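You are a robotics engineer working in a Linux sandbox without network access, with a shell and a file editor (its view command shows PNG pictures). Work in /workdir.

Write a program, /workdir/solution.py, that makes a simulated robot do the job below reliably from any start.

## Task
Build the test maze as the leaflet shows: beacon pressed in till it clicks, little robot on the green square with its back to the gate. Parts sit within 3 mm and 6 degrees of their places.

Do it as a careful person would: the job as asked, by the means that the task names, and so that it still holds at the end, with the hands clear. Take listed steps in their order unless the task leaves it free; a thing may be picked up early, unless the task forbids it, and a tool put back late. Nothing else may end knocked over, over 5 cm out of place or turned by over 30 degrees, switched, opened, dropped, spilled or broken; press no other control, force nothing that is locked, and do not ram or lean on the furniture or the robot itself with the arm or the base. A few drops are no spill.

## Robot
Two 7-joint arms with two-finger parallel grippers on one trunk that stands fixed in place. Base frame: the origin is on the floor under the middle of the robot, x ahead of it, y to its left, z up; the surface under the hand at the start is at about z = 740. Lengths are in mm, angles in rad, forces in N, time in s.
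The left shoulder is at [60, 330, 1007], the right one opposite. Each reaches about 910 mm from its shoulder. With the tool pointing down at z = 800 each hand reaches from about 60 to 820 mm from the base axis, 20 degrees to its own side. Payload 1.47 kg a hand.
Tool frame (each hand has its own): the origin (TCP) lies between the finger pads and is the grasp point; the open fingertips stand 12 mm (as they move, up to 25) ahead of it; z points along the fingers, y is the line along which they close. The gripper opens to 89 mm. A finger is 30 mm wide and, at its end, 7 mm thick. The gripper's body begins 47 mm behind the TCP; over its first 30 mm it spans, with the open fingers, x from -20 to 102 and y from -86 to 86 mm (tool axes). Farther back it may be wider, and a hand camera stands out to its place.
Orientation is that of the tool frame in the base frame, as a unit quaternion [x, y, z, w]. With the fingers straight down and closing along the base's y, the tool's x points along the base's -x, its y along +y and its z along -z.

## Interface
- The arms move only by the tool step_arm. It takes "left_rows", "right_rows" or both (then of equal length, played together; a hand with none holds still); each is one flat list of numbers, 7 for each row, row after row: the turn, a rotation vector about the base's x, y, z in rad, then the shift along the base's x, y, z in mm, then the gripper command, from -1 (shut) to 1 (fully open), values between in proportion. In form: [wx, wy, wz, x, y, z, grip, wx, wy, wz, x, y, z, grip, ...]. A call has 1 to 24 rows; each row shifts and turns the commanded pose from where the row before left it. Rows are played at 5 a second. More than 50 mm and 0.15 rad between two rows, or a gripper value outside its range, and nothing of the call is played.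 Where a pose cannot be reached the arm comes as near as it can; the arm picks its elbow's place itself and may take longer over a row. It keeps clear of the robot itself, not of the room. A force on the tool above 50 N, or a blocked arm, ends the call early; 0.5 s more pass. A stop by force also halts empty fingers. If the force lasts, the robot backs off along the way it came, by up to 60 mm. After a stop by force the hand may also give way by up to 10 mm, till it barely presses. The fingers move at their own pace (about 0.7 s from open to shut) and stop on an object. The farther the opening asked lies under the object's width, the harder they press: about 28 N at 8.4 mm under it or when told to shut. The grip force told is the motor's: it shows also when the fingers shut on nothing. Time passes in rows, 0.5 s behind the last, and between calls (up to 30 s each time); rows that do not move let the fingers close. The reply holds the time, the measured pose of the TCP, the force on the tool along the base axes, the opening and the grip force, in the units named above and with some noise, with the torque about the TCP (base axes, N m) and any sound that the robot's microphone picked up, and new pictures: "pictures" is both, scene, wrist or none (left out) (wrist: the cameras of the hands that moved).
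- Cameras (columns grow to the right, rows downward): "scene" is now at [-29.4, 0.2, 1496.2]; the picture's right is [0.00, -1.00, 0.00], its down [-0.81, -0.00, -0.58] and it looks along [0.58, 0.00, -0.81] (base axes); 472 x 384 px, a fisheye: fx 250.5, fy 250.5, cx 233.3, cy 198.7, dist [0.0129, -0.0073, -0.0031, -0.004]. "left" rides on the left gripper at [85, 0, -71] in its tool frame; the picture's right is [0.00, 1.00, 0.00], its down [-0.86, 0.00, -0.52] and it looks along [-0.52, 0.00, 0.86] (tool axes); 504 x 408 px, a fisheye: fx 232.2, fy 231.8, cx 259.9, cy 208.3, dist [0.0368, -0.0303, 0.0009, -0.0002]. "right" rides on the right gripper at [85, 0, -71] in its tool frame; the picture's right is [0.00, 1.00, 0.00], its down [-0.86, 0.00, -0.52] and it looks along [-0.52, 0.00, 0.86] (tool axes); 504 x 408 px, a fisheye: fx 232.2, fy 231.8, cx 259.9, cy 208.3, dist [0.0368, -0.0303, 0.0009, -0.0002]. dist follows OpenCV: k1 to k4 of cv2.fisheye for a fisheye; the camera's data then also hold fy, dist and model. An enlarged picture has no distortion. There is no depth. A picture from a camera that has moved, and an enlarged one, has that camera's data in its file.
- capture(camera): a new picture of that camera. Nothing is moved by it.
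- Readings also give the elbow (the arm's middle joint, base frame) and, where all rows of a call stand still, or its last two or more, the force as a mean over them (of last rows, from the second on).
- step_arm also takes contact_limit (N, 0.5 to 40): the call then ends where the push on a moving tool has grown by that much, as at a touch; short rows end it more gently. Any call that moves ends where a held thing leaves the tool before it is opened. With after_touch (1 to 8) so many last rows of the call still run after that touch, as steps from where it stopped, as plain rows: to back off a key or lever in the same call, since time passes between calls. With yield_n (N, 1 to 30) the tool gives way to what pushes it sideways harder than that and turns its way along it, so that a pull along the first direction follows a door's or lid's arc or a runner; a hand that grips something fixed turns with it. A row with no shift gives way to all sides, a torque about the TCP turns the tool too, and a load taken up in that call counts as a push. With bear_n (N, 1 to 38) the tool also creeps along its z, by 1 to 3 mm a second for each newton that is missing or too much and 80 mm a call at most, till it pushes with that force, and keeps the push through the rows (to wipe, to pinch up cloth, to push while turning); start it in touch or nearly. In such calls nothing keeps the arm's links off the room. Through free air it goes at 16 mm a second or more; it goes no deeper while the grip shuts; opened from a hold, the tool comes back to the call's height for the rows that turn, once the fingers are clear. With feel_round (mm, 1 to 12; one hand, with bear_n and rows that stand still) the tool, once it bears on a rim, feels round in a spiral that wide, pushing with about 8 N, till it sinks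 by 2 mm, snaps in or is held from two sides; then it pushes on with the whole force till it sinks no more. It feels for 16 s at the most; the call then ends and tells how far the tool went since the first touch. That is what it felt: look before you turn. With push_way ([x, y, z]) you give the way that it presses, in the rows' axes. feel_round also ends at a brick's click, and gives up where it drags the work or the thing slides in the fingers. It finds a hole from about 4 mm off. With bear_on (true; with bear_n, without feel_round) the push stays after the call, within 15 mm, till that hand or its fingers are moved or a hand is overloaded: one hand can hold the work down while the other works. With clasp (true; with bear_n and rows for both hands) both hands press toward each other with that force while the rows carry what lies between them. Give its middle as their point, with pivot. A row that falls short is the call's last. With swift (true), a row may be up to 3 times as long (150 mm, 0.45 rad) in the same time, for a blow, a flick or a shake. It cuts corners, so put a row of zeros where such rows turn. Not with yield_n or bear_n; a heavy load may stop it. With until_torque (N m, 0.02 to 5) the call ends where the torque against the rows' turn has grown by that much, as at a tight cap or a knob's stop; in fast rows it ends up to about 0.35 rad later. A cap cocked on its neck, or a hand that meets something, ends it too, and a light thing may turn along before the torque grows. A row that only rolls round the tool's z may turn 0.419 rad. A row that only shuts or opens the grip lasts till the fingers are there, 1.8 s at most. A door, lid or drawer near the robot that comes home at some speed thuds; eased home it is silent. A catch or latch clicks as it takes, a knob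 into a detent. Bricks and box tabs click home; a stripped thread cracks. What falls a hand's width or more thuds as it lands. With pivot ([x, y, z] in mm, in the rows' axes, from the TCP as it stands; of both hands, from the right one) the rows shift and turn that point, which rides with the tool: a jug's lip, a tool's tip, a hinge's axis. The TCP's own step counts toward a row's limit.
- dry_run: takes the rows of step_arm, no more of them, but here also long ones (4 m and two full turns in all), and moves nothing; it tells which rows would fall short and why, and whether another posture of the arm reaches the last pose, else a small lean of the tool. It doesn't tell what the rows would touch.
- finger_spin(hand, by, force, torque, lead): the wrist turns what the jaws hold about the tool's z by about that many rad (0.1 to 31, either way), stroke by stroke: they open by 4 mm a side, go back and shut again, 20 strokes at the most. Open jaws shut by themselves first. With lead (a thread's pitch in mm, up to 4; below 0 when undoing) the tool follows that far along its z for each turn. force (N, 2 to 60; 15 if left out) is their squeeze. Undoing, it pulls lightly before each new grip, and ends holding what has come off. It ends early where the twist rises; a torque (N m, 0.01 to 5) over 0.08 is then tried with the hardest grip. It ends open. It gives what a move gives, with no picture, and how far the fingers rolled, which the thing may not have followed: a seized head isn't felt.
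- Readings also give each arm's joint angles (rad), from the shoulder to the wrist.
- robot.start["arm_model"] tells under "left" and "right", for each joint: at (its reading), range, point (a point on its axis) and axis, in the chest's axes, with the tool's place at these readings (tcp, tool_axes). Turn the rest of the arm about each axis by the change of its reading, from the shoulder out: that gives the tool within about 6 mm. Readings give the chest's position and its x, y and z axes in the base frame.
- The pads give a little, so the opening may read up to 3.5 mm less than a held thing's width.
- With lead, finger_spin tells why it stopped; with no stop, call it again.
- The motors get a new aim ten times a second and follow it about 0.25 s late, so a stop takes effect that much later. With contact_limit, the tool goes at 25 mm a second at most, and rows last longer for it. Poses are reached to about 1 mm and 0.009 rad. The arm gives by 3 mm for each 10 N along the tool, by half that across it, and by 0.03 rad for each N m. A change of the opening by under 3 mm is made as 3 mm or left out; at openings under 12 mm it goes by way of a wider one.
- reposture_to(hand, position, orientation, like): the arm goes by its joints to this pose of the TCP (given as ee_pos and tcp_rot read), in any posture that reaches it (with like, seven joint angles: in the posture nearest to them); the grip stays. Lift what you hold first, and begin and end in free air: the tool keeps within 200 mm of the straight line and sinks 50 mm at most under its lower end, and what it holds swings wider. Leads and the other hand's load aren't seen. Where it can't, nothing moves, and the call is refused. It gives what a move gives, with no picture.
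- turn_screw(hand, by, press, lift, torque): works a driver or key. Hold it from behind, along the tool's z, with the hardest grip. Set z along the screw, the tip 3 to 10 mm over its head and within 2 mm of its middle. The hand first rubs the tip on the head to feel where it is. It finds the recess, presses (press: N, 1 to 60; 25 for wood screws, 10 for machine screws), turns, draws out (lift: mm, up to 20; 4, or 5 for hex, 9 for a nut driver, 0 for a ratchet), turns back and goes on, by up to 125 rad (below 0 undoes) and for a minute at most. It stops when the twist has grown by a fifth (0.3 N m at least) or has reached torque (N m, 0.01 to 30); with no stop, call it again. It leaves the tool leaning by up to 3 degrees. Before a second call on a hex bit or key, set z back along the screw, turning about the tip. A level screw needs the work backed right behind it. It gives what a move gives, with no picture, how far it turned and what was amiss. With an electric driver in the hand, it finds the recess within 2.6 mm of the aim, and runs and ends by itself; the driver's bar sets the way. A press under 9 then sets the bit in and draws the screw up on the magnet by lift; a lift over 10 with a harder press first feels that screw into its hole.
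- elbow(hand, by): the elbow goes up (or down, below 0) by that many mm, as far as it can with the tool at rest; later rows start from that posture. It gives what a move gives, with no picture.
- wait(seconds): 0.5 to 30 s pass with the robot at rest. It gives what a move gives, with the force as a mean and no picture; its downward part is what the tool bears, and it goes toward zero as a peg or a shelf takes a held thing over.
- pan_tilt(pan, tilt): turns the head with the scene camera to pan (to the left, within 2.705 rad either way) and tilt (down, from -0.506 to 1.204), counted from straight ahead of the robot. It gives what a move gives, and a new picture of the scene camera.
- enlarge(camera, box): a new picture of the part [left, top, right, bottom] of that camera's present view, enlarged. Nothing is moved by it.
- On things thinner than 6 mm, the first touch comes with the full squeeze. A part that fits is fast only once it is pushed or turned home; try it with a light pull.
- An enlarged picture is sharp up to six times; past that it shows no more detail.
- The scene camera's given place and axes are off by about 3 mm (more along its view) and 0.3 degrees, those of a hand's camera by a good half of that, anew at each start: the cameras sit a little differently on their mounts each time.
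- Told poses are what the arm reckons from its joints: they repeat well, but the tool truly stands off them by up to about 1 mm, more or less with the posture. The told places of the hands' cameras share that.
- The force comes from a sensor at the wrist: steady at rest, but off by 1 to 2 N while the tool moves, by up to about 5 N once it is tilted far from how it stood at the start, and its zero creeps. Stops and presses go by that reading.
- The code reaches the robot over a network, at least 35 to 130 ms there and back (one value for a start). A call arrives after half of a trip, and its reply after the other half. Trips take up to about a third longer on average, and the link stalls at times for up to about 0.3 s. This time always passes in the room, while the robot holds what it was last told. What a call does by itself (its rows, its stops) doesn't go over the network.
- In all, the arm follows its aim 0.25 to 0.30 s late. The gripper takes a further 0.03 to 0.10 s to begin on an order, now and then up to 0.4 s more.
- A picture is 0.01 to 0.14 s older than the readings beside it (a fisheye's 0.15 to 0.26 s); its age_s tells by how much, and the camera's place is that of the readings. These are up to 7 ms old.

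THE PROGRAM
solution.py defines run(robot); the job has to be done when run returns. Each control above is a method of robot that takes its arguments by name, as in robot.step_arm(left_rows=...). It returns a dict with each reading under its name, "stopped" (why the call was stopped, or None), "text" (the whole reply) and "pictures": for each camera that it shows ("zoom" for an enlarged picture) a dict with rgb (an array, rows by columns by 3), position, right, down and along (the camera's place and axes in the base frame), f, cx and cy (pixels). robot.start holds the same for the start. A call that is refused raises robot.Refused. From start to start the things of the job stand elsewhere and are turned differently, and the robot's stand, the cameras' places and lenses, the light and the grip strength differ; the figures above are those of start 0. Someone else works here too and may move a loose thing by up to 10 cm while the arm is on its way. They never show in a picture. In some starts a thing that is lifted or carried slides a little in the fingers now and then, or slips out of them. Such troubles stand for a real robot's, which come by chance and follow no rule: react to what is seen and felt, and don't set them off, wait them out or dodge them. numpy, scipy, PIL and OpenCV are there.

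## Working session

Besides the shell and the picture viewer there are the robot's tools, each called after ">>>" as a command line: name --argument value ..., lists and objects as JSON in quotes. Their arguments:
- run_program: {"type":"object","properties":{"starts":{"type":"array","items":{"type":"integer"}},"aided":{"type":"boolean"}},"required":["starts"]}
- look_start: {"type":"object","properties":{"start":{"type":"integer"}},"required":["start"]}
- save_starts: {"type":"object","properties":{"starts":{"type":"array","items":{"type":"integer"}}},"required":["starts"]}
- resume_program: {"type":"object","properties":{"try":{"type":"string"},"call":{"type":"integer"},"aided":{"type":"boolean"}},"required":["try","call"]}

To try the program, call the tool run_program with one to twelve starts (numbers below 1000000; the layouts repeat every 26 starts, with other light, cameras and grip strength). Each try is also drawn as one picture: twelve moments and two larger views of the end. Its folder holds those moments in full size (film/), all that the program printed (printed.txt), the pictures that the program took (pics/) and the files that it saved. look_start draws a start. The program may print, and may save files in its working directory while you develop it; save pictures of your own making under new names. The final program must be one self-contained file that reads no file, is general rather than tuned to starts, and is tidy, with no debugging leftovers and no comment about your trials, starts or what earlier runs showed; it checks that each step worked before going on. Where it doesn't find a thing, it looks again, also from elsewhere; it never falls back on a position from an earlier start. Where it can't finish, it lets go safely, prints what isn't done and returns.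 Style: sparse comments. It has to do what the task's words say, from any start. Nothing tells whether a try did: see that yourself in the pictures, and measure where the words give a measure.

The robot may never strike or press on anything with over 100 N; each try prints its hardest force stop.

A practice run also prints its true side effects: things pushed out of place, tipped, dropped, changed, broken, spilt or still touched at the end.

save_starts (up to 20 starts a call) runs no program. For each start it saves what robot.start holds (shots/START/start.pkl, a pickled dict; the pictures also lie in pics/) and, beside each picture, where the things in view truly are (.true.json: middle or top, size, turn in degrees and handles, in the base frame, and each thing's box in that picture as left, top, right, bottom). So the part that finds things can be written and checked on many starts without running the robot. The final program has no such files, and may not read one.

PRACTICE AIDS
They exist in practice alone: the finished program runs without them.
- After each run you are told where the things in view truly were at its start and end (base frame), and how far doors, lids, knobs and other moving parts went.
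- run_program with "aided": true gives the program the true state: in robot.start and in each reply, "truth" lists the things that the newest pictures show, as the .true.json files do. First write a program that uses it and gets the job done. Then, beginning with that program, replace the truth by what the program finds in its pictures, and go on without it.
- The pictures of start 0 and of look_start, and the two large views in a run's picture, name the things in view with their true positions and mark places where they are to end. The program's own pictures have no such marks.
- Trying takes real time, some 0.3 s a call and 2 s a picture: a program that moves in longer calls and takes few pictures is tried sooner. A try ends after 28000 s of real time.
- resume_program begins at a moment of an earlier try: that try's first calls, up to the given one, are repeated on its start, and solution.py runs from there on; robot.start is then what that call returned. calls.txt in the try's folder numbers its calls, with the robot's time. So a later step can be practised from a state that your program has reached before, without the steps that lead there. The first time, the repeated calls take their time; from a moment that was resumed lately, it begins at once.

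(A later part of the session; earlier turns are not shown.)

```bash
cd /workdir && cat src/30_vision.py src/40_arm.py
```

```text
# ---------------------------------------------------------------- pictures

def blur(image, sigma):
    return cv2.GaussianBlur(image, (0, 0), sigma)


def grown(mask, pixels):
    return cv2.dilate(mask, cv2.getStructuringElement(cv2.MORPH_ELLIPSE, (2 * pixels + 1,) * 2))


def sample(image, uv):
    uv = uv.astype(np.float32)
    return cv2.remap(image, uv[..., 0], uv[..., 1], cv2.INTER_LINEAR, borderMode=cv2.BORDER_REPLICATE)


def colour_maps(image):
    """How well each pixel fits each colour, in a picture balanced so that the table is neutral."""
    hue, saturation, value = cv2.split(cv2.cvtColor(image + np.float32(0.01), cv2.COLOR_RGB2HSV))
    hue = np.where(hue > 300, hue - 360, hue)

    def band(a, b, c, d):
        return np.minimum(ramp(hue, a, b), ramp(hue, d, c))

    lit = ramp(value, 0.05, 0.09)
    maps = [band(-20, 5, 70, 95) * ramp(saturation, 0.05, 0.14) * ramp(saturation, 0.52, 0.42),
            band(-30, -18, 13, 19) * ramp(saturation, 0.33, 0.48),
            band(72, 88, 150, 175) * ramp(saturation, 0.22, 0.35),
            band(36, 41, 58, 68) * ramp(saturation, 0.5, 0.7),
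            band(11, 16, 28, 34) * ramp(saturation, 0.72, 0.84),
            band(185, 200, 240, 260) * ramp(saturation, 0.2, 0.38),
            band(18, 24, 40, 46) * ramp(saturation, 0.38, 0.48) * ramp(saturation, 0.92, 0.8)]
    return np.dstack([m * lit for m in maps] + [ramp(value, 0.3, 0.2)]).astype(np.float32)


class View:
    """A pinhole picture. `known` marks, colour by colour, what things already found account for."""

    def __init__(self, image, pose, focal, centre, valid=None, known=None):
        self.image, self.pose, self.focal, self.centre = image, pose, focal, np.array(centre, float)
        self.size = np.array(image.shape[1::-1])
        self.valid = np.ones(image.shape[:2], np.float32) if valid is None else valid
        self.known = np.zeros(image.shape[:2] + (PLAIN + 1,), np.uint8) if known is None else known
        self.hand, self.floor = [], None

    @property
    def eye(self):
        return self.pose[:3, 3]

    @property
    def matrix(self):
        K = np.array([[self.focal, 0, self.centre[0]], [0, self.focal, self.centre[1]], [0, 0, 1]])
        return K @ inverse(self.pose)[:3]

    def project(self, points):
        p = points @ self.matrix[:, :3].T + self.matrix[:, 3]
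        return p[..., :2] / np.maximum(p[..., 2:], 1)

    def rays(self, uv):
        xy = (np.asarray(uv, float) - self.centre) / self.focal
        return np.concatenate([xy, np.ones_like(xy[..., :1])], -1) @ self.pose[:3, :3].T

    def on_level(self, uv, z):
        rays = self.rays(uv)
        return self.eye + rays * (z - self.eye[2]) / np.minimum(rays[..., 2:], -0.05)

    def grain(self, point):
        """Millimetres to the pixel at a point."""
        return max((point - self.eye) @ self.pose[:3, 2], 1) / self.focal

    def shows(self, points, margin=0):
        uv = self.project(points)
        inside = ((uv >= margin) & (uv <= self.size - 1 - margin)).all(-1)
        u, v = np.moveaxis(np.clip(uv, 0, self.size - 1).astype(int), -1, 0)
        return inside & (self.valid[v, u] > 0.5)

    def patch(self, point, radius, grain):
        """The surroundings of a point at about that many millimetres to the pixel."""
        own = self.grain(point)
        stretch = norm(point - self.eye) / (own * self.focal)
        middle, reach = self.project(point), 1.15 * radius * stretch / own + 3
        low = np.clip(middle - reach, 0, self.size).astype(int)
        high = np.clip(middle + reach, 0, self.size).astype(int)
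        scale = min(1.0, own / grain)
        if ((high - low) * scale).min() < 6:
            return None

        def cut(image):
            image = np.ascontiguousarray(image[low[1]:high[1], low[0]:high[0]])
            layers = [cv2.resize(c, None, fx=scale, fy=scale, interpolation=cv2.INTER_AREA) for c in cv2.split(image)]
            return cv2.merge(layers)

        patch = View(cut(self.image), self.pose, self.focal * scale, (self.centre - low + 0.5) * scale - 0.5,
                     cut(self.valid), cut(self.known))
        patch.hand, patch.floor = self.hand, self.floor
        return patch

    def mark(self, things, margin=1.5):
        """Notes which colours these things put where."""
        for thing in things:
            layers = {}
            for solid in thing.shape.solids:
                for corners, normal, colour in solid.faces:
                    corners = apply(thing.pose, corners)
                    ahead = ((corners - self.eye) @ self.pose[:3, 2]).min() > 5
                    if ahead and (self.eye - corners[0]) @ thing.pose[:3, :3] @ normal > 0:
                        colour = PLAIN if thing.kind == 'leaflet' else colour
                        layers.setdefault(colour, []).append(np.clip(self.project(corners), -9e3, 9e3))
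            pixels = int(np.clip(round(margin / self.grain(thing.middle)), 1, 12))
            for colour, outlines in layers.items():
                points = np.vstack(outlines)
                low = np.clip(points.min(0) - pixels - 1, 0, self.size).astype(int)
                high = np.clip(points.max(0) + pixels + 2, 0, self.size).astype(int)
                if (high > low).all():
                    layer = np.zeros((high - low)[::-1], np.uint8)
                    for outline in outlines:
                        cv2.fillConvexPoly(layer, np.round((outline - low) * 8).astype(np.int32), 255, shift=3)
                    self.known[low[1]:high[1], low[0]:high[0], colour] |= grown(layer, pixels)
        known = self.known[::4, ::4]
        ground = (known[..., DARK] > 0) & (known.sum(2) == 255) & (self.valid[::4, ::4] > 0.5)
        if ground.sum() > 50:
            self.floor = np.percentile(self.image[::4, ::4][ground].mean(1), 80)

    def evidence(self):
        """Per colour: +1 where it shows unexplained, 0 where a known thing may hide it, else -1.

        Two more layers hold the strength and the doubled direction of unexplained edges."""
        image = blur(self.image, 0.7)
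        colours, known = colour_maps(image), self.known.astype(np.float32) / 255
        unsure = 0.0
        if self.floor:
            unsure = known[..., DARK] * colours[..., GREY] * ramp(image.mean(2) / self.floor, 1.7, 1.3)
            colours[..., GREY] -= unsure
        explained = np.maximum((colours * known[..., :PLAIN])[..., :WOOD].max(2), known[..., PLAIN])
        explained = np.maximum(explained, known[..., GREY] * (1 - colours[..., RED:WOOD].max(2)))
        fresh = colours[..., :DARK] * (1 - known[..., :DARK]) * (1 - known[..., PLAIN:])
        faces = fresh - (1 - colours[..., :DARK]) * (1 - explained[..., None])
        faces[..., GREY] = np.minimum(faces[..., GREY] + 0.7 * unsure, fresh[..., GREY])
        root = np.sqrt(image)
        gx, gy = cv2.Sobel(root, -1, 1, 0) / 8, cv2.Sobel(root, -1, 0, 1) / 8
        xx, yy, xy = (gx * gx).mean(2), (gy * gy).mean(2), (gx * gy).mean(2)
        gain = 1 / (np.maximum(xx + yy, 0.5 * grown(xx + yy, 1)) + 0.012 ** 2) * (1 - explained)
        edges = np.dstack([(xx - yy) * gain, 2 * xy * gain])
        return np.dstack([faces, edges]) * self.valid[..., None]


def mosaic(tiles, level, xs, ys, grain):
    """Pictures from one place, joined into one that looks straight down."""
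    eye = tiles[0].eye
    pose = frame(eye, np.array([-Y, -X, -Z]).T)
    size = int((ys[1] - ys[0]) / grain), int((xs[1] - xs[0]) / grain)
    whole = View(np.zeros(size[::-1] + (3,), np.float32), pose, (eye[2] - level) / grain,
                 ((ys[1] - eye[1]) / grain, (xs[1] - eye[0]) / grain))
    total = np.zeros(size[::-1], np.float32)
    for tile in tiles:
        warp = whole.matrix[:, :3] @ np.linalg.inv(tile.matrix[:, :3])
        u, v = (np.minimum(np.arange(n), np.arange(n)[::-1]).astype(np.float32) for n in tile.size)
        weight = cv2.warpPerspective(np.outer(v, u) * (tile.focal / 1000) ** 3, warp, size).astype(np.float32)
        whole.image += cv2.warpPerspective(tile.image, warp, size) * weight[..., None]
        total += weight
    whole.image /= total[..., None] + 1e-9
    whole.valid = cv2.erode((total > 0).astype(np.float32), np.ones((9, 9)))
    whole.hand = tiles[0].hand
    return whole


# ---------------------------------------------------------------- fitting shapes to pictures

def blocked(points, eye, planes, slack):
    """Which points convex solids, grown by slack, hide from the eye."""
    if not len(planes) or not len(points):
        return np.zeros(len(points), bool)
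    normals = planes[..., :3].reshape(-1, 3).T.astype(np.float32)
    start = (points.astype(np.float32) @ normals).reshape(len(points), *planes.shape[:2]) + planes[..., 3] - slack
    end = planes[..., :3] @ eye + planes[..., 3] - slack
    with np.errstate(divide='ignore', invalid='ignore'):
        t = start / (start - end)
    enter = np.where(start > 0, np.where(end < 0, t, 2), 0).max(2)
    leave = np.where((start <= 0) & (end > 0), t, 1).min(2)
    return (enter < leave).any(1)


def box_planes(boxes, halves):
    normals = np.concatenate([boxes[:, :3, :3], -boxes[:, :3, :3]], 2).transpose(0, 2, 1)
    offsets = -(normals @ boxes[:, :3, 3:])[..., 0] - np.tile(halves, 2)
    return np.concatenate([normals, offsets[..., None]], 2)


def in_sight(shape, pose, points, view, others):
    """Which of a shape's points are seen, past itself, the hand and other things."""
    world = apply(pose, points)
    seen = view.shows(world, 3)
    boxes, halves = boxes_in(list(others) + view.hand)
    middle = apply(pose, shape.middle[None])[0]
    line = view.eye - middle
    along = np.clip((boxes[:, :3, 3] - middle) @ line / (line @ line), 0, 1)
    near = norm(middle + along[:, None] * line - boxes[:, :3, 3]) < shape.radius + norm(halves)
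    towards = world[seen] + 2.0 * unit(view.eye - world[seen])
    seen[seen] = ~blocked(towards, view.eye, box_planes(boxes[near], halves[near]), 0.3)
    seen[seen] = ~blocked(points[seen], apply(inverse(pose), view.eye[None])[0], shape.planes, -0.02)
    return seen


def outline(edges, eyes):
    """Which edge samples show as lines from each eye: creases and silhouettes."""
    left, right = (eyes @ edges[:, k:k + 3].T > (edges[:, :3] * edges[:, k:k + 3]).sum(1) for k in (6, 9))
    sharp = (edges[:, 6:9] * edges[:, 9:12]).sum(1) < 0.75
    return (left ^ right) | (left & right & sharp)


def thinned(rows, weights, count):
    """About `count` of the rows, drawn evenly by weight, and the weight each stands for."""
    if len(rows) <= count:
        return rows, weights
    marks = (np.arange(count) + 0.5) / count * weights.sum()
    order = np.argsort((np.arange(len(rows)) * 0.618034) % 1)
    return rows[order[np.searchsorted(np.cumsum(weights[order]), marks)]], np.full(count, weights.sum() / count)


class Matcher:
    """Rates poses of a shape near a point against some views."""
    COLOUR_WEIGHT = np.array([0.6, 3, 1.5, 1.5, 2.5, 1.5, 1])
    EDGE_WEIGHT = 3.0

    def __init__(self, views, point, radius, grain):
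        patches = [view.patch(point, radius, grain) for view in views]
        self.layers = [(p, np.pad(p.evidence(), ((1, 1), (1, 1), (0, 0)))) for p in patches if p is not None]
        self.samples, self.local = [], False

    def choose(self, shape, count, pose=None, others=()):
        """Picks the samples to use; with a pose, those seen at that pose."""
        self.samples, self.local = [], pose is not None
        for view, _ in self.layers:
            spots, edges = shape.spots, shape.edges
            if pose is not None:
                eye = apply(inverse(pose), view.eye[None])
                spots = spots[((eye - spots[:, :3]) * spots[:, 3:6]).sum(1) > 0]
                edges = edges[outline(edges, eye)[0]]
                spots = spots[in_sight(shape, pose, spots[:, :3], view, others)]
                edges = edges[in_sight(shape, pose, edges[:, :3], view, others)]
            weights = spots[:, 6] * self.COLOUR_WEIGHT[spots[:, 7].astype(int)]
            self.samples.append(thinned(spots, weights, count) + thinned(edges, edges[:, 12], count))
        return self

    def rate(self, poses):
        """The score of each pose, and the most that it could have scored."""
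        score, most = np.zeros(len(poses)), np.full(len(poses), 1e-9)
        for (view, maps), (spots, areas, edges, lengths) in zip(self.layers, self.samples):
            M = (view.matrix @ poses).astype(np.float32)
            eyes = apply(inverse(poses), view.eye[None])[:, 0]

            def locate(points):
                p = M[..., :3] @ points.T.astype(np.float32) + M[..., 3:]
                u, v = p[:, 0] / p[:, 2], p[:, 1] / p[:, 2]
                column = np.clip(u + 1.5, 0, maps.shape[1] - 1).astype(np.intp)
                row = np.clip(v + 1.5, 0, maps.shape[0] - 1).astype(np.intp)
                return u, v, (row * maps.shape[1] + column) * maps.shape[2]

            facing = eyes @ spots[:, 3:6].T - (spots[:, :3] * spots[:, 3:6]).sum(1)
            weights = np.maximum(facing / norm(eyes)[:, None], 0) * areas
            score += (maps.take(locate(spots[:, :3])[2] + spots[:, 7].astype(np.intp)) * weights).sum(1)
            most += weights.sum(1)
            u, v, index = locate(edges[:, :3])
            d = M[..., :3] @ edges[:, 3:6].T.astype(np.float32)
            du, dv = d[:, 0] - u * d[:, 2], d[:, 1] - v * d[:, 2]
            square = du * du + dv * dv + 1e-6
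            response = (maps.take(index + DARK) * (dv * dv - du * du) - maps.take(index + DARK + 1) * 2 * du * dv) / square
            weights = outline(edges, eyes) * lengths * np.minimum(np.sqrt(square) / view.focal, 1) * self.EDGE_WEIGHT
            score += (response * weights).sum(1)
            most += weights.sum(1)
        return score, most

    def best(self, poses):
        return poses[self.ranking(poses)]

    def ranking(self, poses):
        score, most = np.hstack([self.rate(poses[i:i + 2000]) for i in range(0, len(poses) + 1, 2000)])
        return np.argsort(-score / most if self.local else -score)

    def climb(self, shape, pose, spread, rounds=5, count=150, axes=np.eye(3)):
        """Cross-entropy search about a pose; spread is in mm and degrees along the given axes."""
        about = apply(pose, shape.middle[None])[0]
        mean, deviation = np.zeros(6), np.array(spread, float) * np.repeat([1, np.pi / 180], 3)
        basis = np.kron(np.eye(2), axes).T
        for _ in range(rounds):
            steps = mean + RNG.standard_normal((count, 6)) * deviation
            steps[0] = mean
            best = steps[self.ranking(nudged(pose, steps @ basis, about))[:count // 12]]
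            mean, deviation = best.mean(0), 0.7 * best.std(0) + 0.25 * deviation
        return nudged(pose, mean @ basis, about)


def edge_offsets(view, points, tangents, reach):
    """How far from each point, across its edge, the picture has one; and how much to trust that."""
    uv = view.project(points)
    along = unit(view.project(points + 0.1 * tangents) - uv)
    across = along[:, ::-1] * (1, -1)
    steps = np.arange(-reach - 1.5, reach + 1.6, 0.5)
    lines = uv[:, None] + steps[:, None] * across[:, None]
    profile = sum(sample(view.smooth, lines + k * along[:, None]) for k in (-1.5, 0, 1.5)) / 3
    slope = norm(profile[:, 2:] - profile[:, :-2]) / np.sqrt(3)
    before, peak, after = slope[:, :-2], slope[:, 1:-1], slope[:, 2:]
    offsets = steps[2:-2] + 0.25 * (before - after) / np.minimum(before - 2 * peak + after, -1e-9)
    strength = peak ** 2 / (peak ** 2 + 0.012 ** 2) * (peak >= before) * (peak > after)
    choice = (strength * np.exp(-0.5 * np.minimum((offsets / (0.6 * reach)) ** 2, 50))).argmax(1)
    rows = np.arange(len(uv))
    return uv, across, np.clip(offsets[rows, choice], -reach, reach), strength[rows, choice]


def refine(shape, pose, views, others, prior, spread, axes=np.eye(3), about=None, reach=1.5):
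    """Fits a shape's edges to the views' edges, held to a prior pose. Gives the pose and the share that fits."""
    if about is None:
        about = apply(prior, shape.middle[None])[0]
    stiffness = np.kron(np.eye(2), axes).T / (np.array(spread) * np.repeat([1, np.pi / 180], 3))[:, None]
    sets = []
    for view in views:
        edges = shape.edges[outline(shape.edges, apply(inverse(pose), view.eye[None]))[0]]
        edges = edges[in_sight(shape, pose, edges[:, :3], view, others)]
        if len(edges) >= 6:
            if not hasattr(view, 'smooth'):
                view.smooth = blur(view.image, 0.8)
            sets.append((view, edges))
    share = 0.0
    for distance in (reach, reach, 0.7 * reach, 0.5 * reach, 0.4, 0.3, 0.3) if sets else ():
        rows, values, fits = [], [], []
        for view, edges in sets:
            points = apply(pose, edges[:, :3])
            grain = view.grain(points.mean(0))
            pixels = max(distance / grain, 1.5)
            uv, across, offset, strength = edge_offsets(view, points, edges[:, 3:6] @ pose[:3, :3].T, round(2 * pixels) / 2)
            slope = np.stack([((view.project(points + 0.01 * e) - uv) * across).sum(1) * 100 for e in np.eye(3)], 1)
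            weight = np.sqrt(strength / (1 + (2.5 * offset / pixels) ** 2)) / max(1.0, 0.25 / grain)
            rows.append(np.hstack([slope, np.cross(points - about, slope)]) * weight[:, None])
            values.append(offset * weight)
            fits.append((abs(offset) < max(0.8, 0.3 / grain)) * (strength > 0.4))
        change = pose @ inverse(prior)
        error = np.r_[apply(change, about[None])[0] - about, rotvec(change[:3, :3])]
        A, b = np.vstack(rows + [stiffness]), np.concatenate(values + [-stiffness @ error])
        pose = nudged(pose, np.linalg.solve(A.T @ A, A.T @ b), about)
        share = np.concatenate(fits).mean()
    return pose, share


# ---------------------------------------------------------------- the arm and the hand

UPPER, FORE, WRIST = np.array([52.5, 0, 293]), np.array([-77.5, 0, 342.5]), np.array([-76, 0, 246.8])
FULL_OPEN = 89.0


def spin(axis, angles):
    c, s = np.cos(angles), np.sin(angles)
    R = np.zeros(np.shape(angles) + (3, 3))
    i, j = (axis + 1) % 3, (axis + 2) % 3
    R[..., axis, axis], R[..., i, i], R[..., j, j], R[..., j, i], R[..., i, j] = 1, c, c, s, -s
    return R


def wrapped(angles):
    return (angles + np.pi) % (2 * np.pi) - np.pi


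class Arm:
    """Kinematics of one arm. The left arm's roll joints count the other way round."""

    def __init__(self, hand, start):
        model = start['arm_model'][hand]
        self.side = 1 if hand == 'left' else -1
        self.signs = np.array([-self.side, 1] * 3 + [-self.side])
        self.shoulder = np.array(model['point'][0]) + start['chest position']
        self.low, self.high = np.array(model['range']).T

    def chain(self, joints):
        """The tool's pose, and each joint's axis and a point on it."""
        q = joints * self.signs
        R, p = np.eye(3), np.broadcast_to(self.shoulder, q.shape[:-1] + (3,))
        axes, points = [], []
        for i, link in enumerate((None, None, UPPER, FORE, None, WRIST, None)):
            axis = 1 if i % 2 else 2
            R = R @ spin(axis, q[..., i])
            axes.append(R[..., axis] * self.signs[i])
            points.append(p)
            if link is not None:
                p = p + R @ link
        return frame(p, R @ spin(2, np.pi)), np.stack(axes, -2), np.stack(points, -2)

    def tool(self, joints):
        return self.chain(joints)[0]

    def margin(self, joints):
        """How far a posture is from the joints' limits, from stretched and from folded."""
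        limits = np.minimum(joints - self.low, self.high - joints).min(-1)
        return np.minimum(limits, np.minimum(joints[..., 3] - 0.42, 2.95 - joints[..., 3]))

    def postures(self, tools):
        """The best posture for each tool pose and its cost, which is infinite out of reach."""
        q7 = np.linspace(-2.85, 2.85, 77)
        R6 = tools[:, None, :3, :3] @ spin(2, -np.pi - q7)
        reach = tools[:, None, :3, 3] - R6 @ WRIST - self.shoulder
        length, pivot = norm(reach), R6[..., 1]
        cosine = (length ** 2 - UPPER @ UPPER - FORE @ FORE) / (2 * norm(UPPER) * norm(FORE))
        q4 = np.arccos(np.clip(cosine, -1, 1)) + np.arctan2(UPPER[0], UPPER[2]) - np.arctan2(FORE[0], FORE[2])
        local = spin(1, -q4) @ UPPER + FORE
        flat = reach - (reach * pivot).sum(-1, keepdims=True) * pivot
        share = local[..., 2] / norm(flat)
        possible = (abs(cosine) < 1) & (abs(share) < 1)
        rest = np.sqrt(np.maximum(1 - share ** 2, 0))
        options, costs = [], []
        for swing in (-1, 1):
            forearm = unit(flat) * share[..., None] + swing * rest[..., None] * np.cross(pivot, unit(flat))
            across = unit((reach - local[..., 2:] * forearm) * np.sign(local[..., :1]))
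            R4 = np.stack([across, np.cross(forearm, across), forearm], -1)
            R3, wrist = R4 @ spin(1, -q4), np.swapaxes(R4, -1, -2) @ R6
            q5 = np.arctan2(-wrist[..., 0, 1], wrist[..., 1, 1])
            q6 = np.arctan2(-wrist[..., 2, 0], wrist[..., 2, 2])
            elbow = R3 @ UPPER
            for flip in (-1, 1):
                q = np.stack([np.arctan2(flip * R3[..., 1, 2], flip * R3[..., 0, 2]),
                              flip * np.arccos(np.clip(R3[..., 2, 2], -1, 1)),
                              np.arctan2(flip * R3[..., 2, 1], -flip * R3[..., 2, 0]),
                              q4, q5, q6, np.broadcast_to(q7, q4.shape)], -1) * self.signs
                margin = self.margin(q)
                cost = (0.12 * q[..., 0] ** 2 + 0.25 * q[..., 2] ** 2 + 0.12 * q[..., 4] ** 2 + 0.03 * q[..., 6] ** 2
                        + 3 * ramp(margin, 0.55, 0.15) ** 2 + 0.8 * ramp(q6, 0.35, -0.3)
                        + 2 * ramp(elbow[..., 2], 150, -100))
                options.append(q)
                costs.append(np.where(possible & (margin > 0.15) & (elbow[..., 2] > -50), cost, np.inf))
        options, costs = np.concatenate(options, 1), np.concatenate(costs, 1)
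        best, rows = costs.argmin(1), np.arange(len(tools))
        return options[rows, best], costs[rows, best]

    def follow(self, joints, tools, steps=8):
        """Where the joints go when the tool moves straight to other poses; and whether it gets there."""
        start = self.tool(joints)
        shift, spin_by = difference(tools, start)
        fine = np.ones(len(joints), bool)
        for share in np.r_[np.arange(1, steps + 1) / steps, 1, 1]:
            aim = frame(start[:, :3, 3] + share * shift, rotation(share * spin_by) @ start[:, :3, :3])
            tool, axes, points = self.chain(joints)
            J = np.concatenate([np.cross(axes, tool[:, None, :3, 3] - points) / 300, axes], -1)
            offset, twist = difference(aim, tool)
            error = np.concatenate([offset / 300, twist], -1)[..., None]
            change = (J @ np.linalg.solve(np.swapaxes(J, 1, 2) @ J + 1e-4 * np.eye(6), error))[..., 0]
            joints = joints + np.clip(change, -0.3, 0.3)
            fine &= self.margin(joints) > 0.1
        return joints, fine & (norm(difference(tools, self.tool(joints))[0]) < 0.5)

    def spheres(self, joints):
        """Centres and radii of spheres that cover the arm from the elbow to the flange."""
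        tool, _, points = self.chain(joints)
        elbow, wrist = points[..., 3, :], points[..., 4, :]
        flange = [tool[..., :3, 3] - back * tool[..., :3, 2] for back in (185, 225, 260)]
        centres = [elbow + share * (wrist - elbow) for share in (0, 0.25, 0.5, 0.75, 1)] + flange
        centres.append((wrist + flange[-1]) / 2)
        return np.stack(centres, -2), np.array([75, 90, 80, 75, 70, 48, 50, 52, 60])


def fingertip(width):
    """How far the fingertips stand ahead of the grasp point."""
    return np.sqrt(55 ** 2 - (width / 2 - 9) ** 2) - 30.04


PAD_LENGTH, PAD_HALF = 38.0, 15.5
HAND_BODY = [(span(23), span(52), (-85, -46)), (span(32), span(52), (-125, -85)), (span(38), span(48), (-170, -125)),
             ((-58, -33), span(18), (-126, -84)), ((72, 103), span(23), (-102, -60)), ((30, 80), span(16), (-130, -84))]


def hand_boxes(width, gap=0.0):
    """Boxes that cover the hand while each finger goes from a width out by a gap; the first two are the pads."""
    near, far = width / 2, min(width / 2 + gap, FULL_OPEN / 2)
    front, back = fingertip(2 * near), fingertip(2 * far)
    finger = [(span(PAD_HALF), (near, far + 7), (back - PAD_LENGTH, front)),
              (span(9), (near + 7, far + 13.5), (back - 42, front - 7.5)),
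              (span(15.5), (near + 2, far + 20), (back - 58, front - 38)),
              (span(7.5), (near + 12, far + 33), (back - 75, front - 50)),
              (span(7.5), (near + 25, max(far + 42, 62)), (back - 100, front - 64))]
    return boxes_of(*[(x, np.multiply(ys, s), z) for x, ys, z in finger for s in (-1, 1)], *HAND_BODY)


class Hand:
    """The parts of the hand that hide things from its camera."""
    kind = 'hand'

    def __init__(self, pose, width):
        self.pose, self.shape = pose, self
        self.boxes, self.halves = (part[:11] for part in hand_boxes(width))
        self.middle = pose[:3, 3]

    @property
    def solids(self):
        extents = self.boxes[:, :3, 3, None] + self.halves[..., None] * (-1, 1)
        return [block(*extent, PLAIN) for extent in extents]
```

```bash
cd /workdir && cat src/45_scene.py src/50_rig.py
```

```text
# ---------------------------------------------------------------- what stands on the table

WALL_RESTS = [np.eye(4), turn(X, 90), turn(X, 180), turn(Y, 90)]
RESTS = {'post': [np.eye(4), turn(Y, 90), turn(Y, 180)], 'wall': WALL_RESTS, 'gate': WALL_RESTS[:2] + WALL_RESTS[3:],
         'beacon': [np.eye(4), turn(Y, 90)],
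         'robot': [np.eye(4), turn(X, 107), turn(X, -107), turn(Y, -90), turn(Y, 113)]}
SHOWN_BY = {GREY: ('post', 'wall'), RED: ('post', 'wall'), GREEN: ('gate',), YELLOW: ('beacon',), BLUE: ('robot',)}


def balance(view):
    """Gains that make the table neutral; they are applied to the view."""
    pixels = np.log(view.image[(view.valid > 0.5) & (view.known.max(2) == 0)][::20] + 0.01)
    tints = pixels - pixels[:, 1:2]
    tint = np.median(tints, 0)
    for spread in (0.1, 0.06, 0.04):
        tint = np.median(tints[norm(tints - tint) <= max(spread, norm(tints - tint).min())], 0)
    gains = np.exp(-tint).astype(np.float32)
    view.image *= gains
    return gains


def locate(kind, views, poses, spread, others=()):
    """The best of these poses of a large thing, refined; None if it doesn't fit."""
    shape, places = SHAPES[kind], apply(poses, SHAPES[kind].middle[None])[:, 0]
    matcher = Matcher(views, places.mean(0), shape.radius + norm(np.ptp(places, axis=0)) / 2, 3.5)
    pose = matcher.choose(shape, 150, poses[len(poses) // 2]).best(poses)[0]
    matcher = Matcher(views, apply(pose, shape.middle[None])[0], shape.radius + 20, 1.5).choose(shape, 400, pose, others)
    pose = matcher.climb(shape, pose, (4, 4, 0, 0, 0, 2))
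    pose, _ = refine(shape, pose, views, others, pose, spread, reach=2.5)
    score, most = matcher.rate(pose[None])
    return Thing(kind, pose) if score[0] > 0.35 * most[0] else None


def lowest(kind, pose):
    return apply(pose, SHAPES[kind].corners)[..., 2].min(-1)


class Scene:
    """The fixtures and the parts, as last seen."""

    def __init__(self, board):
        self.board, self.fixtures, self.parts = board, [board], []
        self.table = board.pose[2, 3] - SLAB
        self.limits = np.array([(250, 1000), (-650, 650)])

    def loose(self, kind=None):
        return [part for part in self.parts if part.goal is None and kind in (None, part.kind)]

    def lacking(self):
        return [kind for kind, count in PARTS.items() if sum(part.kind == kind for part in self.parts) < count]

    def move_board(self, pose):
        self.board.pose = pose
        for part in self.parts:
            if part.goal is not None:
                part.pose = pose @ part.goal

    def things(self, *but):
        return [thing for thing in self.fixtures + self.parts if thing not in but]

    def fixture(self, kind):
        return next((thing for thing in self.fixtures if thing.kind == kind), None)

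    def find_fixtures(self, views):
        x, y, _ = self.board.pose[:3, 3]
        for view in views:
            view.mark([self.board] + view.hand)
        grid = combinations(np.arange(160, 300, 5) + x, np.arange(-252, 253, 7) + y, [self.table + 5], range(-8, 9, 2))
        poses = frame(grid[:, :3]) @ turn(Z, grid[:, 3]) @ turn(Y, 30)
        found = [locate('leaflet', views, poses, (3, 3, 0.3, 0.05, 0.3, 2), self.fixtures)]
        for kind in ('wall holder', 'post holder'):
            grid = combinations(np.arange(-80, 81, 10) + x, np.arange(-420, 421, 7) + y, [self.table], range(-20, 21, 5))
            found.append(locate(kind, views, frame(grid[:, :3]) @ turn(Z, grid[:, 3]), (3, 3, 0.1, 0.03, 0.03, 2)))
            for view in views:
                view.mark(filter(None, found), 3)
        self.fixtures = [self.board] + [thing for thing in found if thing]

    def find_edges(self, view):
        """Notes how far the table reaches to either side."""
        colours = colour_maps(blur(view.image, 2))
        plain = (colours.max(2) < 0.3) & (view.valid > 0.5)
        columns = np.flatnonzero(plain.sum(0) > 0.15 * len(plain))
        ends = view.on_level([(columns[-1], 0), (columns[0], 0)], self.table)[:, 1]
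        self.limits[1] = ends + (10, -10)

    def support(self, points):
        """The height of what lies under each point."""
        heights = np.full(len(points), self.table)
        for thing in self.fixtures:
            if thing.kind != 'leaflet':
                box, half = thing.pose @ thing.shape.boxes[0], thing.shape.halves[0]
                over = (abs(apply(inverse(box), points)[:, :2]) < half[:2]).all(1)
                heights[over] = box[2, 3] + half[2]
        return heights

    def guesses(self, kind, colour, view, uv, count):
        """Resting poses of a part that put a spot of this colour on a pixel."""
        shape, rests = SHAPES[kind], np.array(RESTS[kind])
        odds = np.r_[4, 4, np.ones(len(rests) - 2)] if kind != 'robot' else np.r_[6, np.ones(len(rests) - 1)]
        poses = turn(Z, RNG.uniform(0, 360, count)) @ rests[RNG.choice(len(rests), count, p=odds / odds.sum())]
        spots = shape.spots[shape.spots[:, 7] == colour]
        spots = spots[RNG.choice(len(spots), count, p=spots[:, 6] / spots[:, 6].sum())]
        offsets, normals = ((poses[:, :3, :3] @ spots[:, k:k + 3, None])[..., 0] for k in (0, 3))
        ray, heights = view.rays(uv), offsets[:, 2] - lowest(kind, poses)
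        raised = RNG.choice([0, 6, SLAB], count, p=[0.7, 0.15, 0.15])
        poses[:, :3, 3] = view.eye + ray * ((self.table + raised + heights - view.eye[2]) / ray[2])[:, None] - offsets
        under = self.support(apply(poses, shape.middle[None])[:, 0]) - self.table
        return poses[(normals @ ray < 0.2) & ((raised > 0) == (under > 0))]

    def fit(self, kind, pose, views, spread, others):
        """A part fitted from a rough pose, with its score and the share of the most that it could score."""
        shape, part = SHAPES[kind], Thing(kind, pose)
        radius = shape.radius + 3 * spread[0]
        matcher = Matcher(views, part.middle, radius, 0.9)
        if not matcher.layers:
            return part
        patches = [patch for patch in (view.patch(part.middle, radius, 0.2) for view in views) if patch]
        pose = matcher.choose(shape, 120, pose, others).climb(shape, pose, spread, 6, 200)
        pose, share = refine(shape, pose, patches, others, pose, (2, 2, 2, 3, 3, 5))
        level = self.resting(kind, pose, min(patches, key=lambda patch: patch.grain(part.middle)).eye)
        if level is not None:
            level = matcher.climb(shape, level, (1.5, 1.5, 0, 0, 0, 3), 4, 120)
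            level, level_share = refine(shape, level, patches, others, level, (2, 2, 0.4, 0.1, 0.1, 5))
            propped = part_clearance(kind, level[None], others)[0] < 1.5
            if level_share > share - (0.03 if propped else 0.25):
                pose, share = level, level_share
        if kind == 'beacon':
            pose = min(twins(kind, pose), key=lambda twin: twin[2, 0])
        score, most = matcher.choose(shape, 250, pose, others).rate(pose[None])
        part.pose, part.score, part.quality = pose, score[0], (score[0] / most[0] + share) / 2
        return part

    def resting(self, kind, pose, eye):
        """The pose laid level on the table as the eye would see it, if that changes it little."""
        ups = [Z, unit(pose[2, :3] * (1, 1, 0))] if kind == 'beacon' else [Z, -Z, X, -X, Y, -Y]
        up = pose[:3, :3] @ max(ups, key=lambda u: pose[2, :3] @ u)
        middle = apply(pose, SHAPES[kind].middle[None])[0]
        level = nudged(pose, np.r_[0, 0, 0, np.cross(up, Z)], middle)
        gap, sight = lowest(kind, level) - self.table, eye - middle
        if up[2] > np.cos(np.radians(25)) and abs(gap) < 10:
            return shifted(level, -gap * sight / sight[2])
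        return None

    def explain(self, colour, view, uv, views):
        """The part that best accounts for a colour at a pixel, if any does."""
        point = view.on_level(uv, self.table + 25)
        matcher, trials = Matcher(views, point, 95, 1.6), []
        for kind in SHOWN_BY[colour]:
            shape = SHAPES[kind]
            poses = matcher.choose(shape, 110).best(self.guesses(kind, colour, view, uv, 5000))
            for _ in range(3):
                if len(poses):
                    pose = matcher.climb(shape, poses[0], (3, 3, 2, 4, 4, 8), 5, 120)
                    trials.append((matcher.rate(pose[None])[0][0], kind, pose))
                    moves = norm(apply(poses, shape.middle[None])[:, 0] - apply(poses[0], shape.middle[None]))
                    poses = poses[(moves > 8) | (poses[:, :3, 2] @ poses[0, :3, 2] < 0.8)]
        trials = sorted(trials, key=lambda trial: -trial[0])
        parts = [self.fit(kind, pose, views, (1.5, 1.5, 2, 4, 4, 4), self.things())
                 for score, kind, pose in trials[:3] if score > max(0, 0.7 * trials[0][0])]
        parts = [part for part in parts if part.quality > (0.5 if colour == GREY else 0.28)
                 and part.score > 120 and self.plausible(part)]
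        return max(parts, key=lambda part: part.score, default=None)

    def plausible(self, part):
        """Whether a part is over the table and isn't inside something else."""
        place = part.middle[:2]
        body = (part.pose @ part.shape.boxes[:1])[None]
        return (((self.limits[:, 0] < place) & (place < self.limits[:, 1])).all()
                and lowest(part.kind, part.pose) > self.table - 5
                and clearance(body, part.shape.halves[0], self.things(part))[0] > -5)

    def discover(self, views, held=()):
        """Adds parts for the colours that no known thing accounts for."""
        for view in views:
            view.known[:] = 0
            view.mark(self.things() + view.hand + list(held), 2.5)
        found, tried = [], []
        for colours, least in (((BLUE, YELLOW, GREEN), 0.45), ((RED,), 0.6), ((RED,), 0.22), ((GREY,), 0.6)):
            for view in views:
                for colour, uv in self.peaks(view, colours, least):
                    point = view.on_level(uv, self.table + 25)
                    known = view.known[int(uv[1]), int(uv[0]), colour]
                    if known or any(norm(point - p) < 14 and c == colour and v is view for c, v, p in tried):
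                        continue
                    tried.append((colour, view, point))
                    part = self.explain(colour, view, uv, views)
                    if part:
                        self.parts.append(part)
                        found.append(part)
                        for other in views:
                            other.mark([part], 2.5)
        return found

    def visible(self, thing, view, others):
        """The share of a thing's near side that a view shows."""
        spots = thing.shape.spots[::max(1, len(thing.shape.spots) // 300)]
        spots = spots[((apply(inverse(thing.pose), view.eye[None]) - spots[:, :3]) * spots[:, 3:6]).sum(1) > 0]
        points = apply(thing.pose, spots[:, :3])
        own = ~blocked(spots[:, :3], apply(inverse(thing.pose), view.eye[None])[0], thing.shape.planes, -0.02)
        return in_sight(thing.shape, thing.pose, spots[own, :3], view, others).mean() if view.shows(points).any() else 0.0

    def follow_fixtures(self, view, held):
        """Puts the fixtures where a close view has them."""
        for thing in self.fixtures:
            others = self.things(thing) + list(held)
            if thing.kind != 'leaflet' and self.visible(thing, view, others) > 0.12:
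                matcher = Matcher([view], thing.middle, thing.shape.radius, 1.0).choose(thing.shape, 300, thing.pose, others)
                pose = matcher.climb(thing.shape, thing.pose, (2, 2, 0, 0, 0, 0), 4, 100)
                pose, share = refine(thing.shape, pose, [view], others, thing.pose, (1, 1, 0.01, 0.01, 0.01, 0.1))
                if share > 0.5:
                    thing.pose = pose
        self.move_board(self.board.pose)

    def update(self, view, held=()):
        """Brings the loose parts in a close view up to date: refitted, gone or newly seen."""
        self.follow_fixtures(view, held)
        seen, doubtful = [], []
        for part in self.loose():
            others = self.things(part) + list(held)
            share = self.visible(part, view, others)
            if share > 0.35:
                view.known[:] = 0
                view.mark(others + view.hand, 1.0)
                again = self.fit(part.kind, part.pose, [view], (2.5, 2.5, 1, 2, 2, 4), others)
                if again.quality > 0.4:
                    part.pose, part.quality = again.pose, again.quality
                    seen.append(part)
                if again.quality < 0.65:
                    doubtful.append((part, again.quality > 0.4 or share < 0.6))
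        self.parts = [part for part in self.parts if part not in dict(doubtful)]
        found = self.discover([view], held)
        for part, credible in doubtful:
            heirs = [new for new in found if norm(new.middle - part.middle) < 20]
            for heir in heirs:
                heir.misses = part.misses
            if credible and not heirs:
                self.parts.append(part)
        self.trim(seen + found)

    def trim(self, seen=()):
        """Forgets parts beyond the number of their kind: first those that a part now seen may have been."""
        for kind, count in PARTS.items():
            while sum(part.kind == kind for part in self.parts) > count and self.loose(kind):
                fresh = [part.middle for part in seen if part.kind == kind]
                self.parts.remove(min(self.loose(kind), key=lambda part: part.quality + (
                    3 if part in seen else min([norm(part.middle - p) / 100 for p in fresh] + [2]))))

    def peaks(self, view, colours, least):
        """Pixels in the middle of unexplained patches of these colours, the strongest first."""
        centre = view.on_level(view.size / 2, self.table)
        coarse = view.patch(centre, 3000, 1.3)
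        evidence, found = np.maximum(coarse.evidence(), 0), []
        grain = coarse.grain(centre)
        for colour in colours:
            strength = blur(evidence[..., colour], 3.2 / grain) * (evidence[..., colour] > 0.5)
            for v, u in np.argwhere((strength > least) & (strength >= grown(strength, int(10 / grain)))):
                uv = (np.array([u, v]) - coarse.centre) * view.focal / coarse.focal + view.centre
                x, y, _ = view.on_level(uv, self.table + 15)
                if self.limits[0, 0] < x < self.limits[0, 1] and self.limits[1, 0] < y < self.limits[1, 1]:
                    found.append((strength[v, u], colour, np.clip(uv, 0, view.size - 1)))
        return [peak[1:] for peak in sorted(found, key=lambda peak: -peak[0])]


# ---------------------------------------------------------------- the robot

def camera_pose(picture):
    axes = np.array([picture['right'], picture['down'], picture['along']], float).T
    return frame(picture['position'], Rotation.from_matrix(axes).as_matrix())


def finger_outline(width):
    """The edges of the open fingers that the hand's camera sees against the background."""
    tip, half = fingertip(width), width / 2 + 0.45
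    extents = [(span(15), (s * half, s * (half + 7.3)), (tip - PAD_LENGTH, tip)) for s in (-1, 1)]
    shape = Shape([block(*extent, DARK) for extent in extents], extents, spacing=1.0)
    x, y, z = shape.edges[:, 0], abs(shape.edges[:, 1]) - half, shape.edges[:, 2] - tip
    inner = (y < 0.1) & (((x < -14.9) & (abs(z + 18) < 15)) | ((z > -0.1) & (abs(x) < 11)))
    shape.edges = shape.edges[inner | ((y > 7.2) & (x > 14.9) & (abs(z + 8) < 5))]
    return shape


class Rig:
    """The robot's latest readings, its cameras and its plain motions."""

    def __init__(self, robot):
        self.robot, self.now = robot, dict(robot.start)
        self.arms = {hand: Arm(hand, robot.start) for hand in HANDS}
        self.lenses = dict(robot.start['pictures'])
        self.mounts = {hand: inverse(self.tool(hand)) @ camera_pose(self.lenses[hand]) for hand in HANDS}
        self.gains = {camera: np.ones(3, np.float32) for camera in self.lenses}
        self.openings = {hand: self.width(hand) for hand in HANDS}
        self.heard = ''

    def call(self, control, **arguments):
        reply = getattr(self.robot, control)(**arguments)
        self.now.update(reply)
        self.heard += ' ' + reply['text'].lower()
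        return reply

    def tool(self, hand):
        return frame(self.now[hand + '_ee_pos'], Rotation.from_quat(self.now[hand + '_tcp_rot']).as_matrix())

    def joints(self, hand):
        return np.array(self.now[hand + '_joint angles'], float)

    def width(self, hand):
        return float(self.now[hand + '_width'])

    def force(self, hand):
        return np.array(self.now[hand + '_wrist_force'], float)

    def aim_head(self, pan, tilt):
        self.lenses['scene'] = self.call('pan_tilt', pan=pan, tilt=tilt)['pictures']['scene']

    def camera(self, name):
        return self.tool(name) @ self.mounts[name] if name in HANDS else camera_pose(self.lenses[name])

    def look(self, camera, points):
        """An enlarged picture that holds as many of the points as the camera can see."""
        lens = self.lenses[camera]
        p = apply(inverse(self.camera(camera)), points)
        p = np.clip(p[:, :2] / np.maximum(p[:, 2:], 1), (-1.8, -1.1), (1.8, 1.1))
        angle = np.arctan(norm(p))
        uv = unit(p) * (angle * np.polyval([*lens['dist'][::-1], 1], angle ** 2) * lens['f'])[:, None]
        uv += (lens['cx'], lens['cy'])
        size = np.array(lens['rgb'].shape[1::-1])
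        low = np.clip(uv.min(0) - 3, 0, size - 40)
        high = np.clip(uv.max(0) + 3, low + 40, size)
        picture = self.call('enlarge', camera=camera, box=[int(v) for v in (*low, *high)])['pictures']['zoom']
        view = View(picture['rgb'] * (self.gains[camera] / np.float32(255)),
                    self.camera(camera), picture['f'], (picture['cx'], picture['cy']))
        view.hand = [Hand(self.tool(camera), self.width(camera))] if camera in HANDS else []
        return view

    def calibrate(self, hand):
        """Finds where a hand's camera truly sits, from the open fingers. Says whether they showed well."""
        tool, shape = self.tool(hand), finger_outline(self.width(hand))
        views = [self.look(hand, apply(tool, s.points + 5 * unit(s.points - s.points.mean(0)))) for s in shape.solids]
        for view in views:
            view.image, view.hand = np.sqrt(view.image), []
        matcher = Matcher(views, tool[:3, 3], 200, 0.5).choose(shape, 200, tool)
        camera = self.camera(hand)
        tries = np.array([matcher.climb(shape, tool, (2, 2, 4, 0, 0, 0), 7, 400, camera[:3, :3]) for _ in range(3)])
        seen, share = refine(shape, tries[matcher.rate(tries)[0].argmax()], views, [], tool,
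                             (2, 2, 4, 0.17, 0.17, 0.17), camera[:3, :3], camera[:3, 3], reach=1.0)
        if share > 0.75:
            self.mounts[hand] = inverse(seen) @ camera
        return share > 0.75

    def step(self, hand, shift=(0, 0, 0), twist=(0, 0, 0), pace=40.0, rest=0, **options):
        """Shifts and turns a hand by at most `pace` mm a row. Gives why it was stopped, if it was."""
        count = int(max(1, np.ceil(norm(np.array(shift)) / pace), np.ceil(norm(np.array(twist)) / min(0.12, pace / 150))))
        grip = float(np.clip(2 * self.openings[hand] / FULL_OPEN - 1, -1, 1))
        rows = [[*(np.r_[twist, shift] / count).tolist(), grip]] * count + [[0.0] * 6 + [grip]] * rest
        for first in range(0, len(rows), 24):
            stopped = self.call('step_arm', **{hand + '_rows': sum(rows[first:first + 24], [])}, **options)['stopped']
            if stopped:
                return stopped
        return None

    def glide(self, hand, pose, **options):
        return self.step(hand, *difference(pose, self.tool(hand)), **options)

    def grip(self, hand, opening):
        self.openings[hand] = opening
        self.step(hand, rest=2)

    def reposture(self, hand, joints):
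        pose = self.arms[hand].tool(joints)
        self.call('reposture_to', hand=hand, position=pose[:3, 3].tolist(), like=joints.tolist(),
                  orientation=Rotation.from_matrix(pose[:3, :3]).as_quat().tolist())
```

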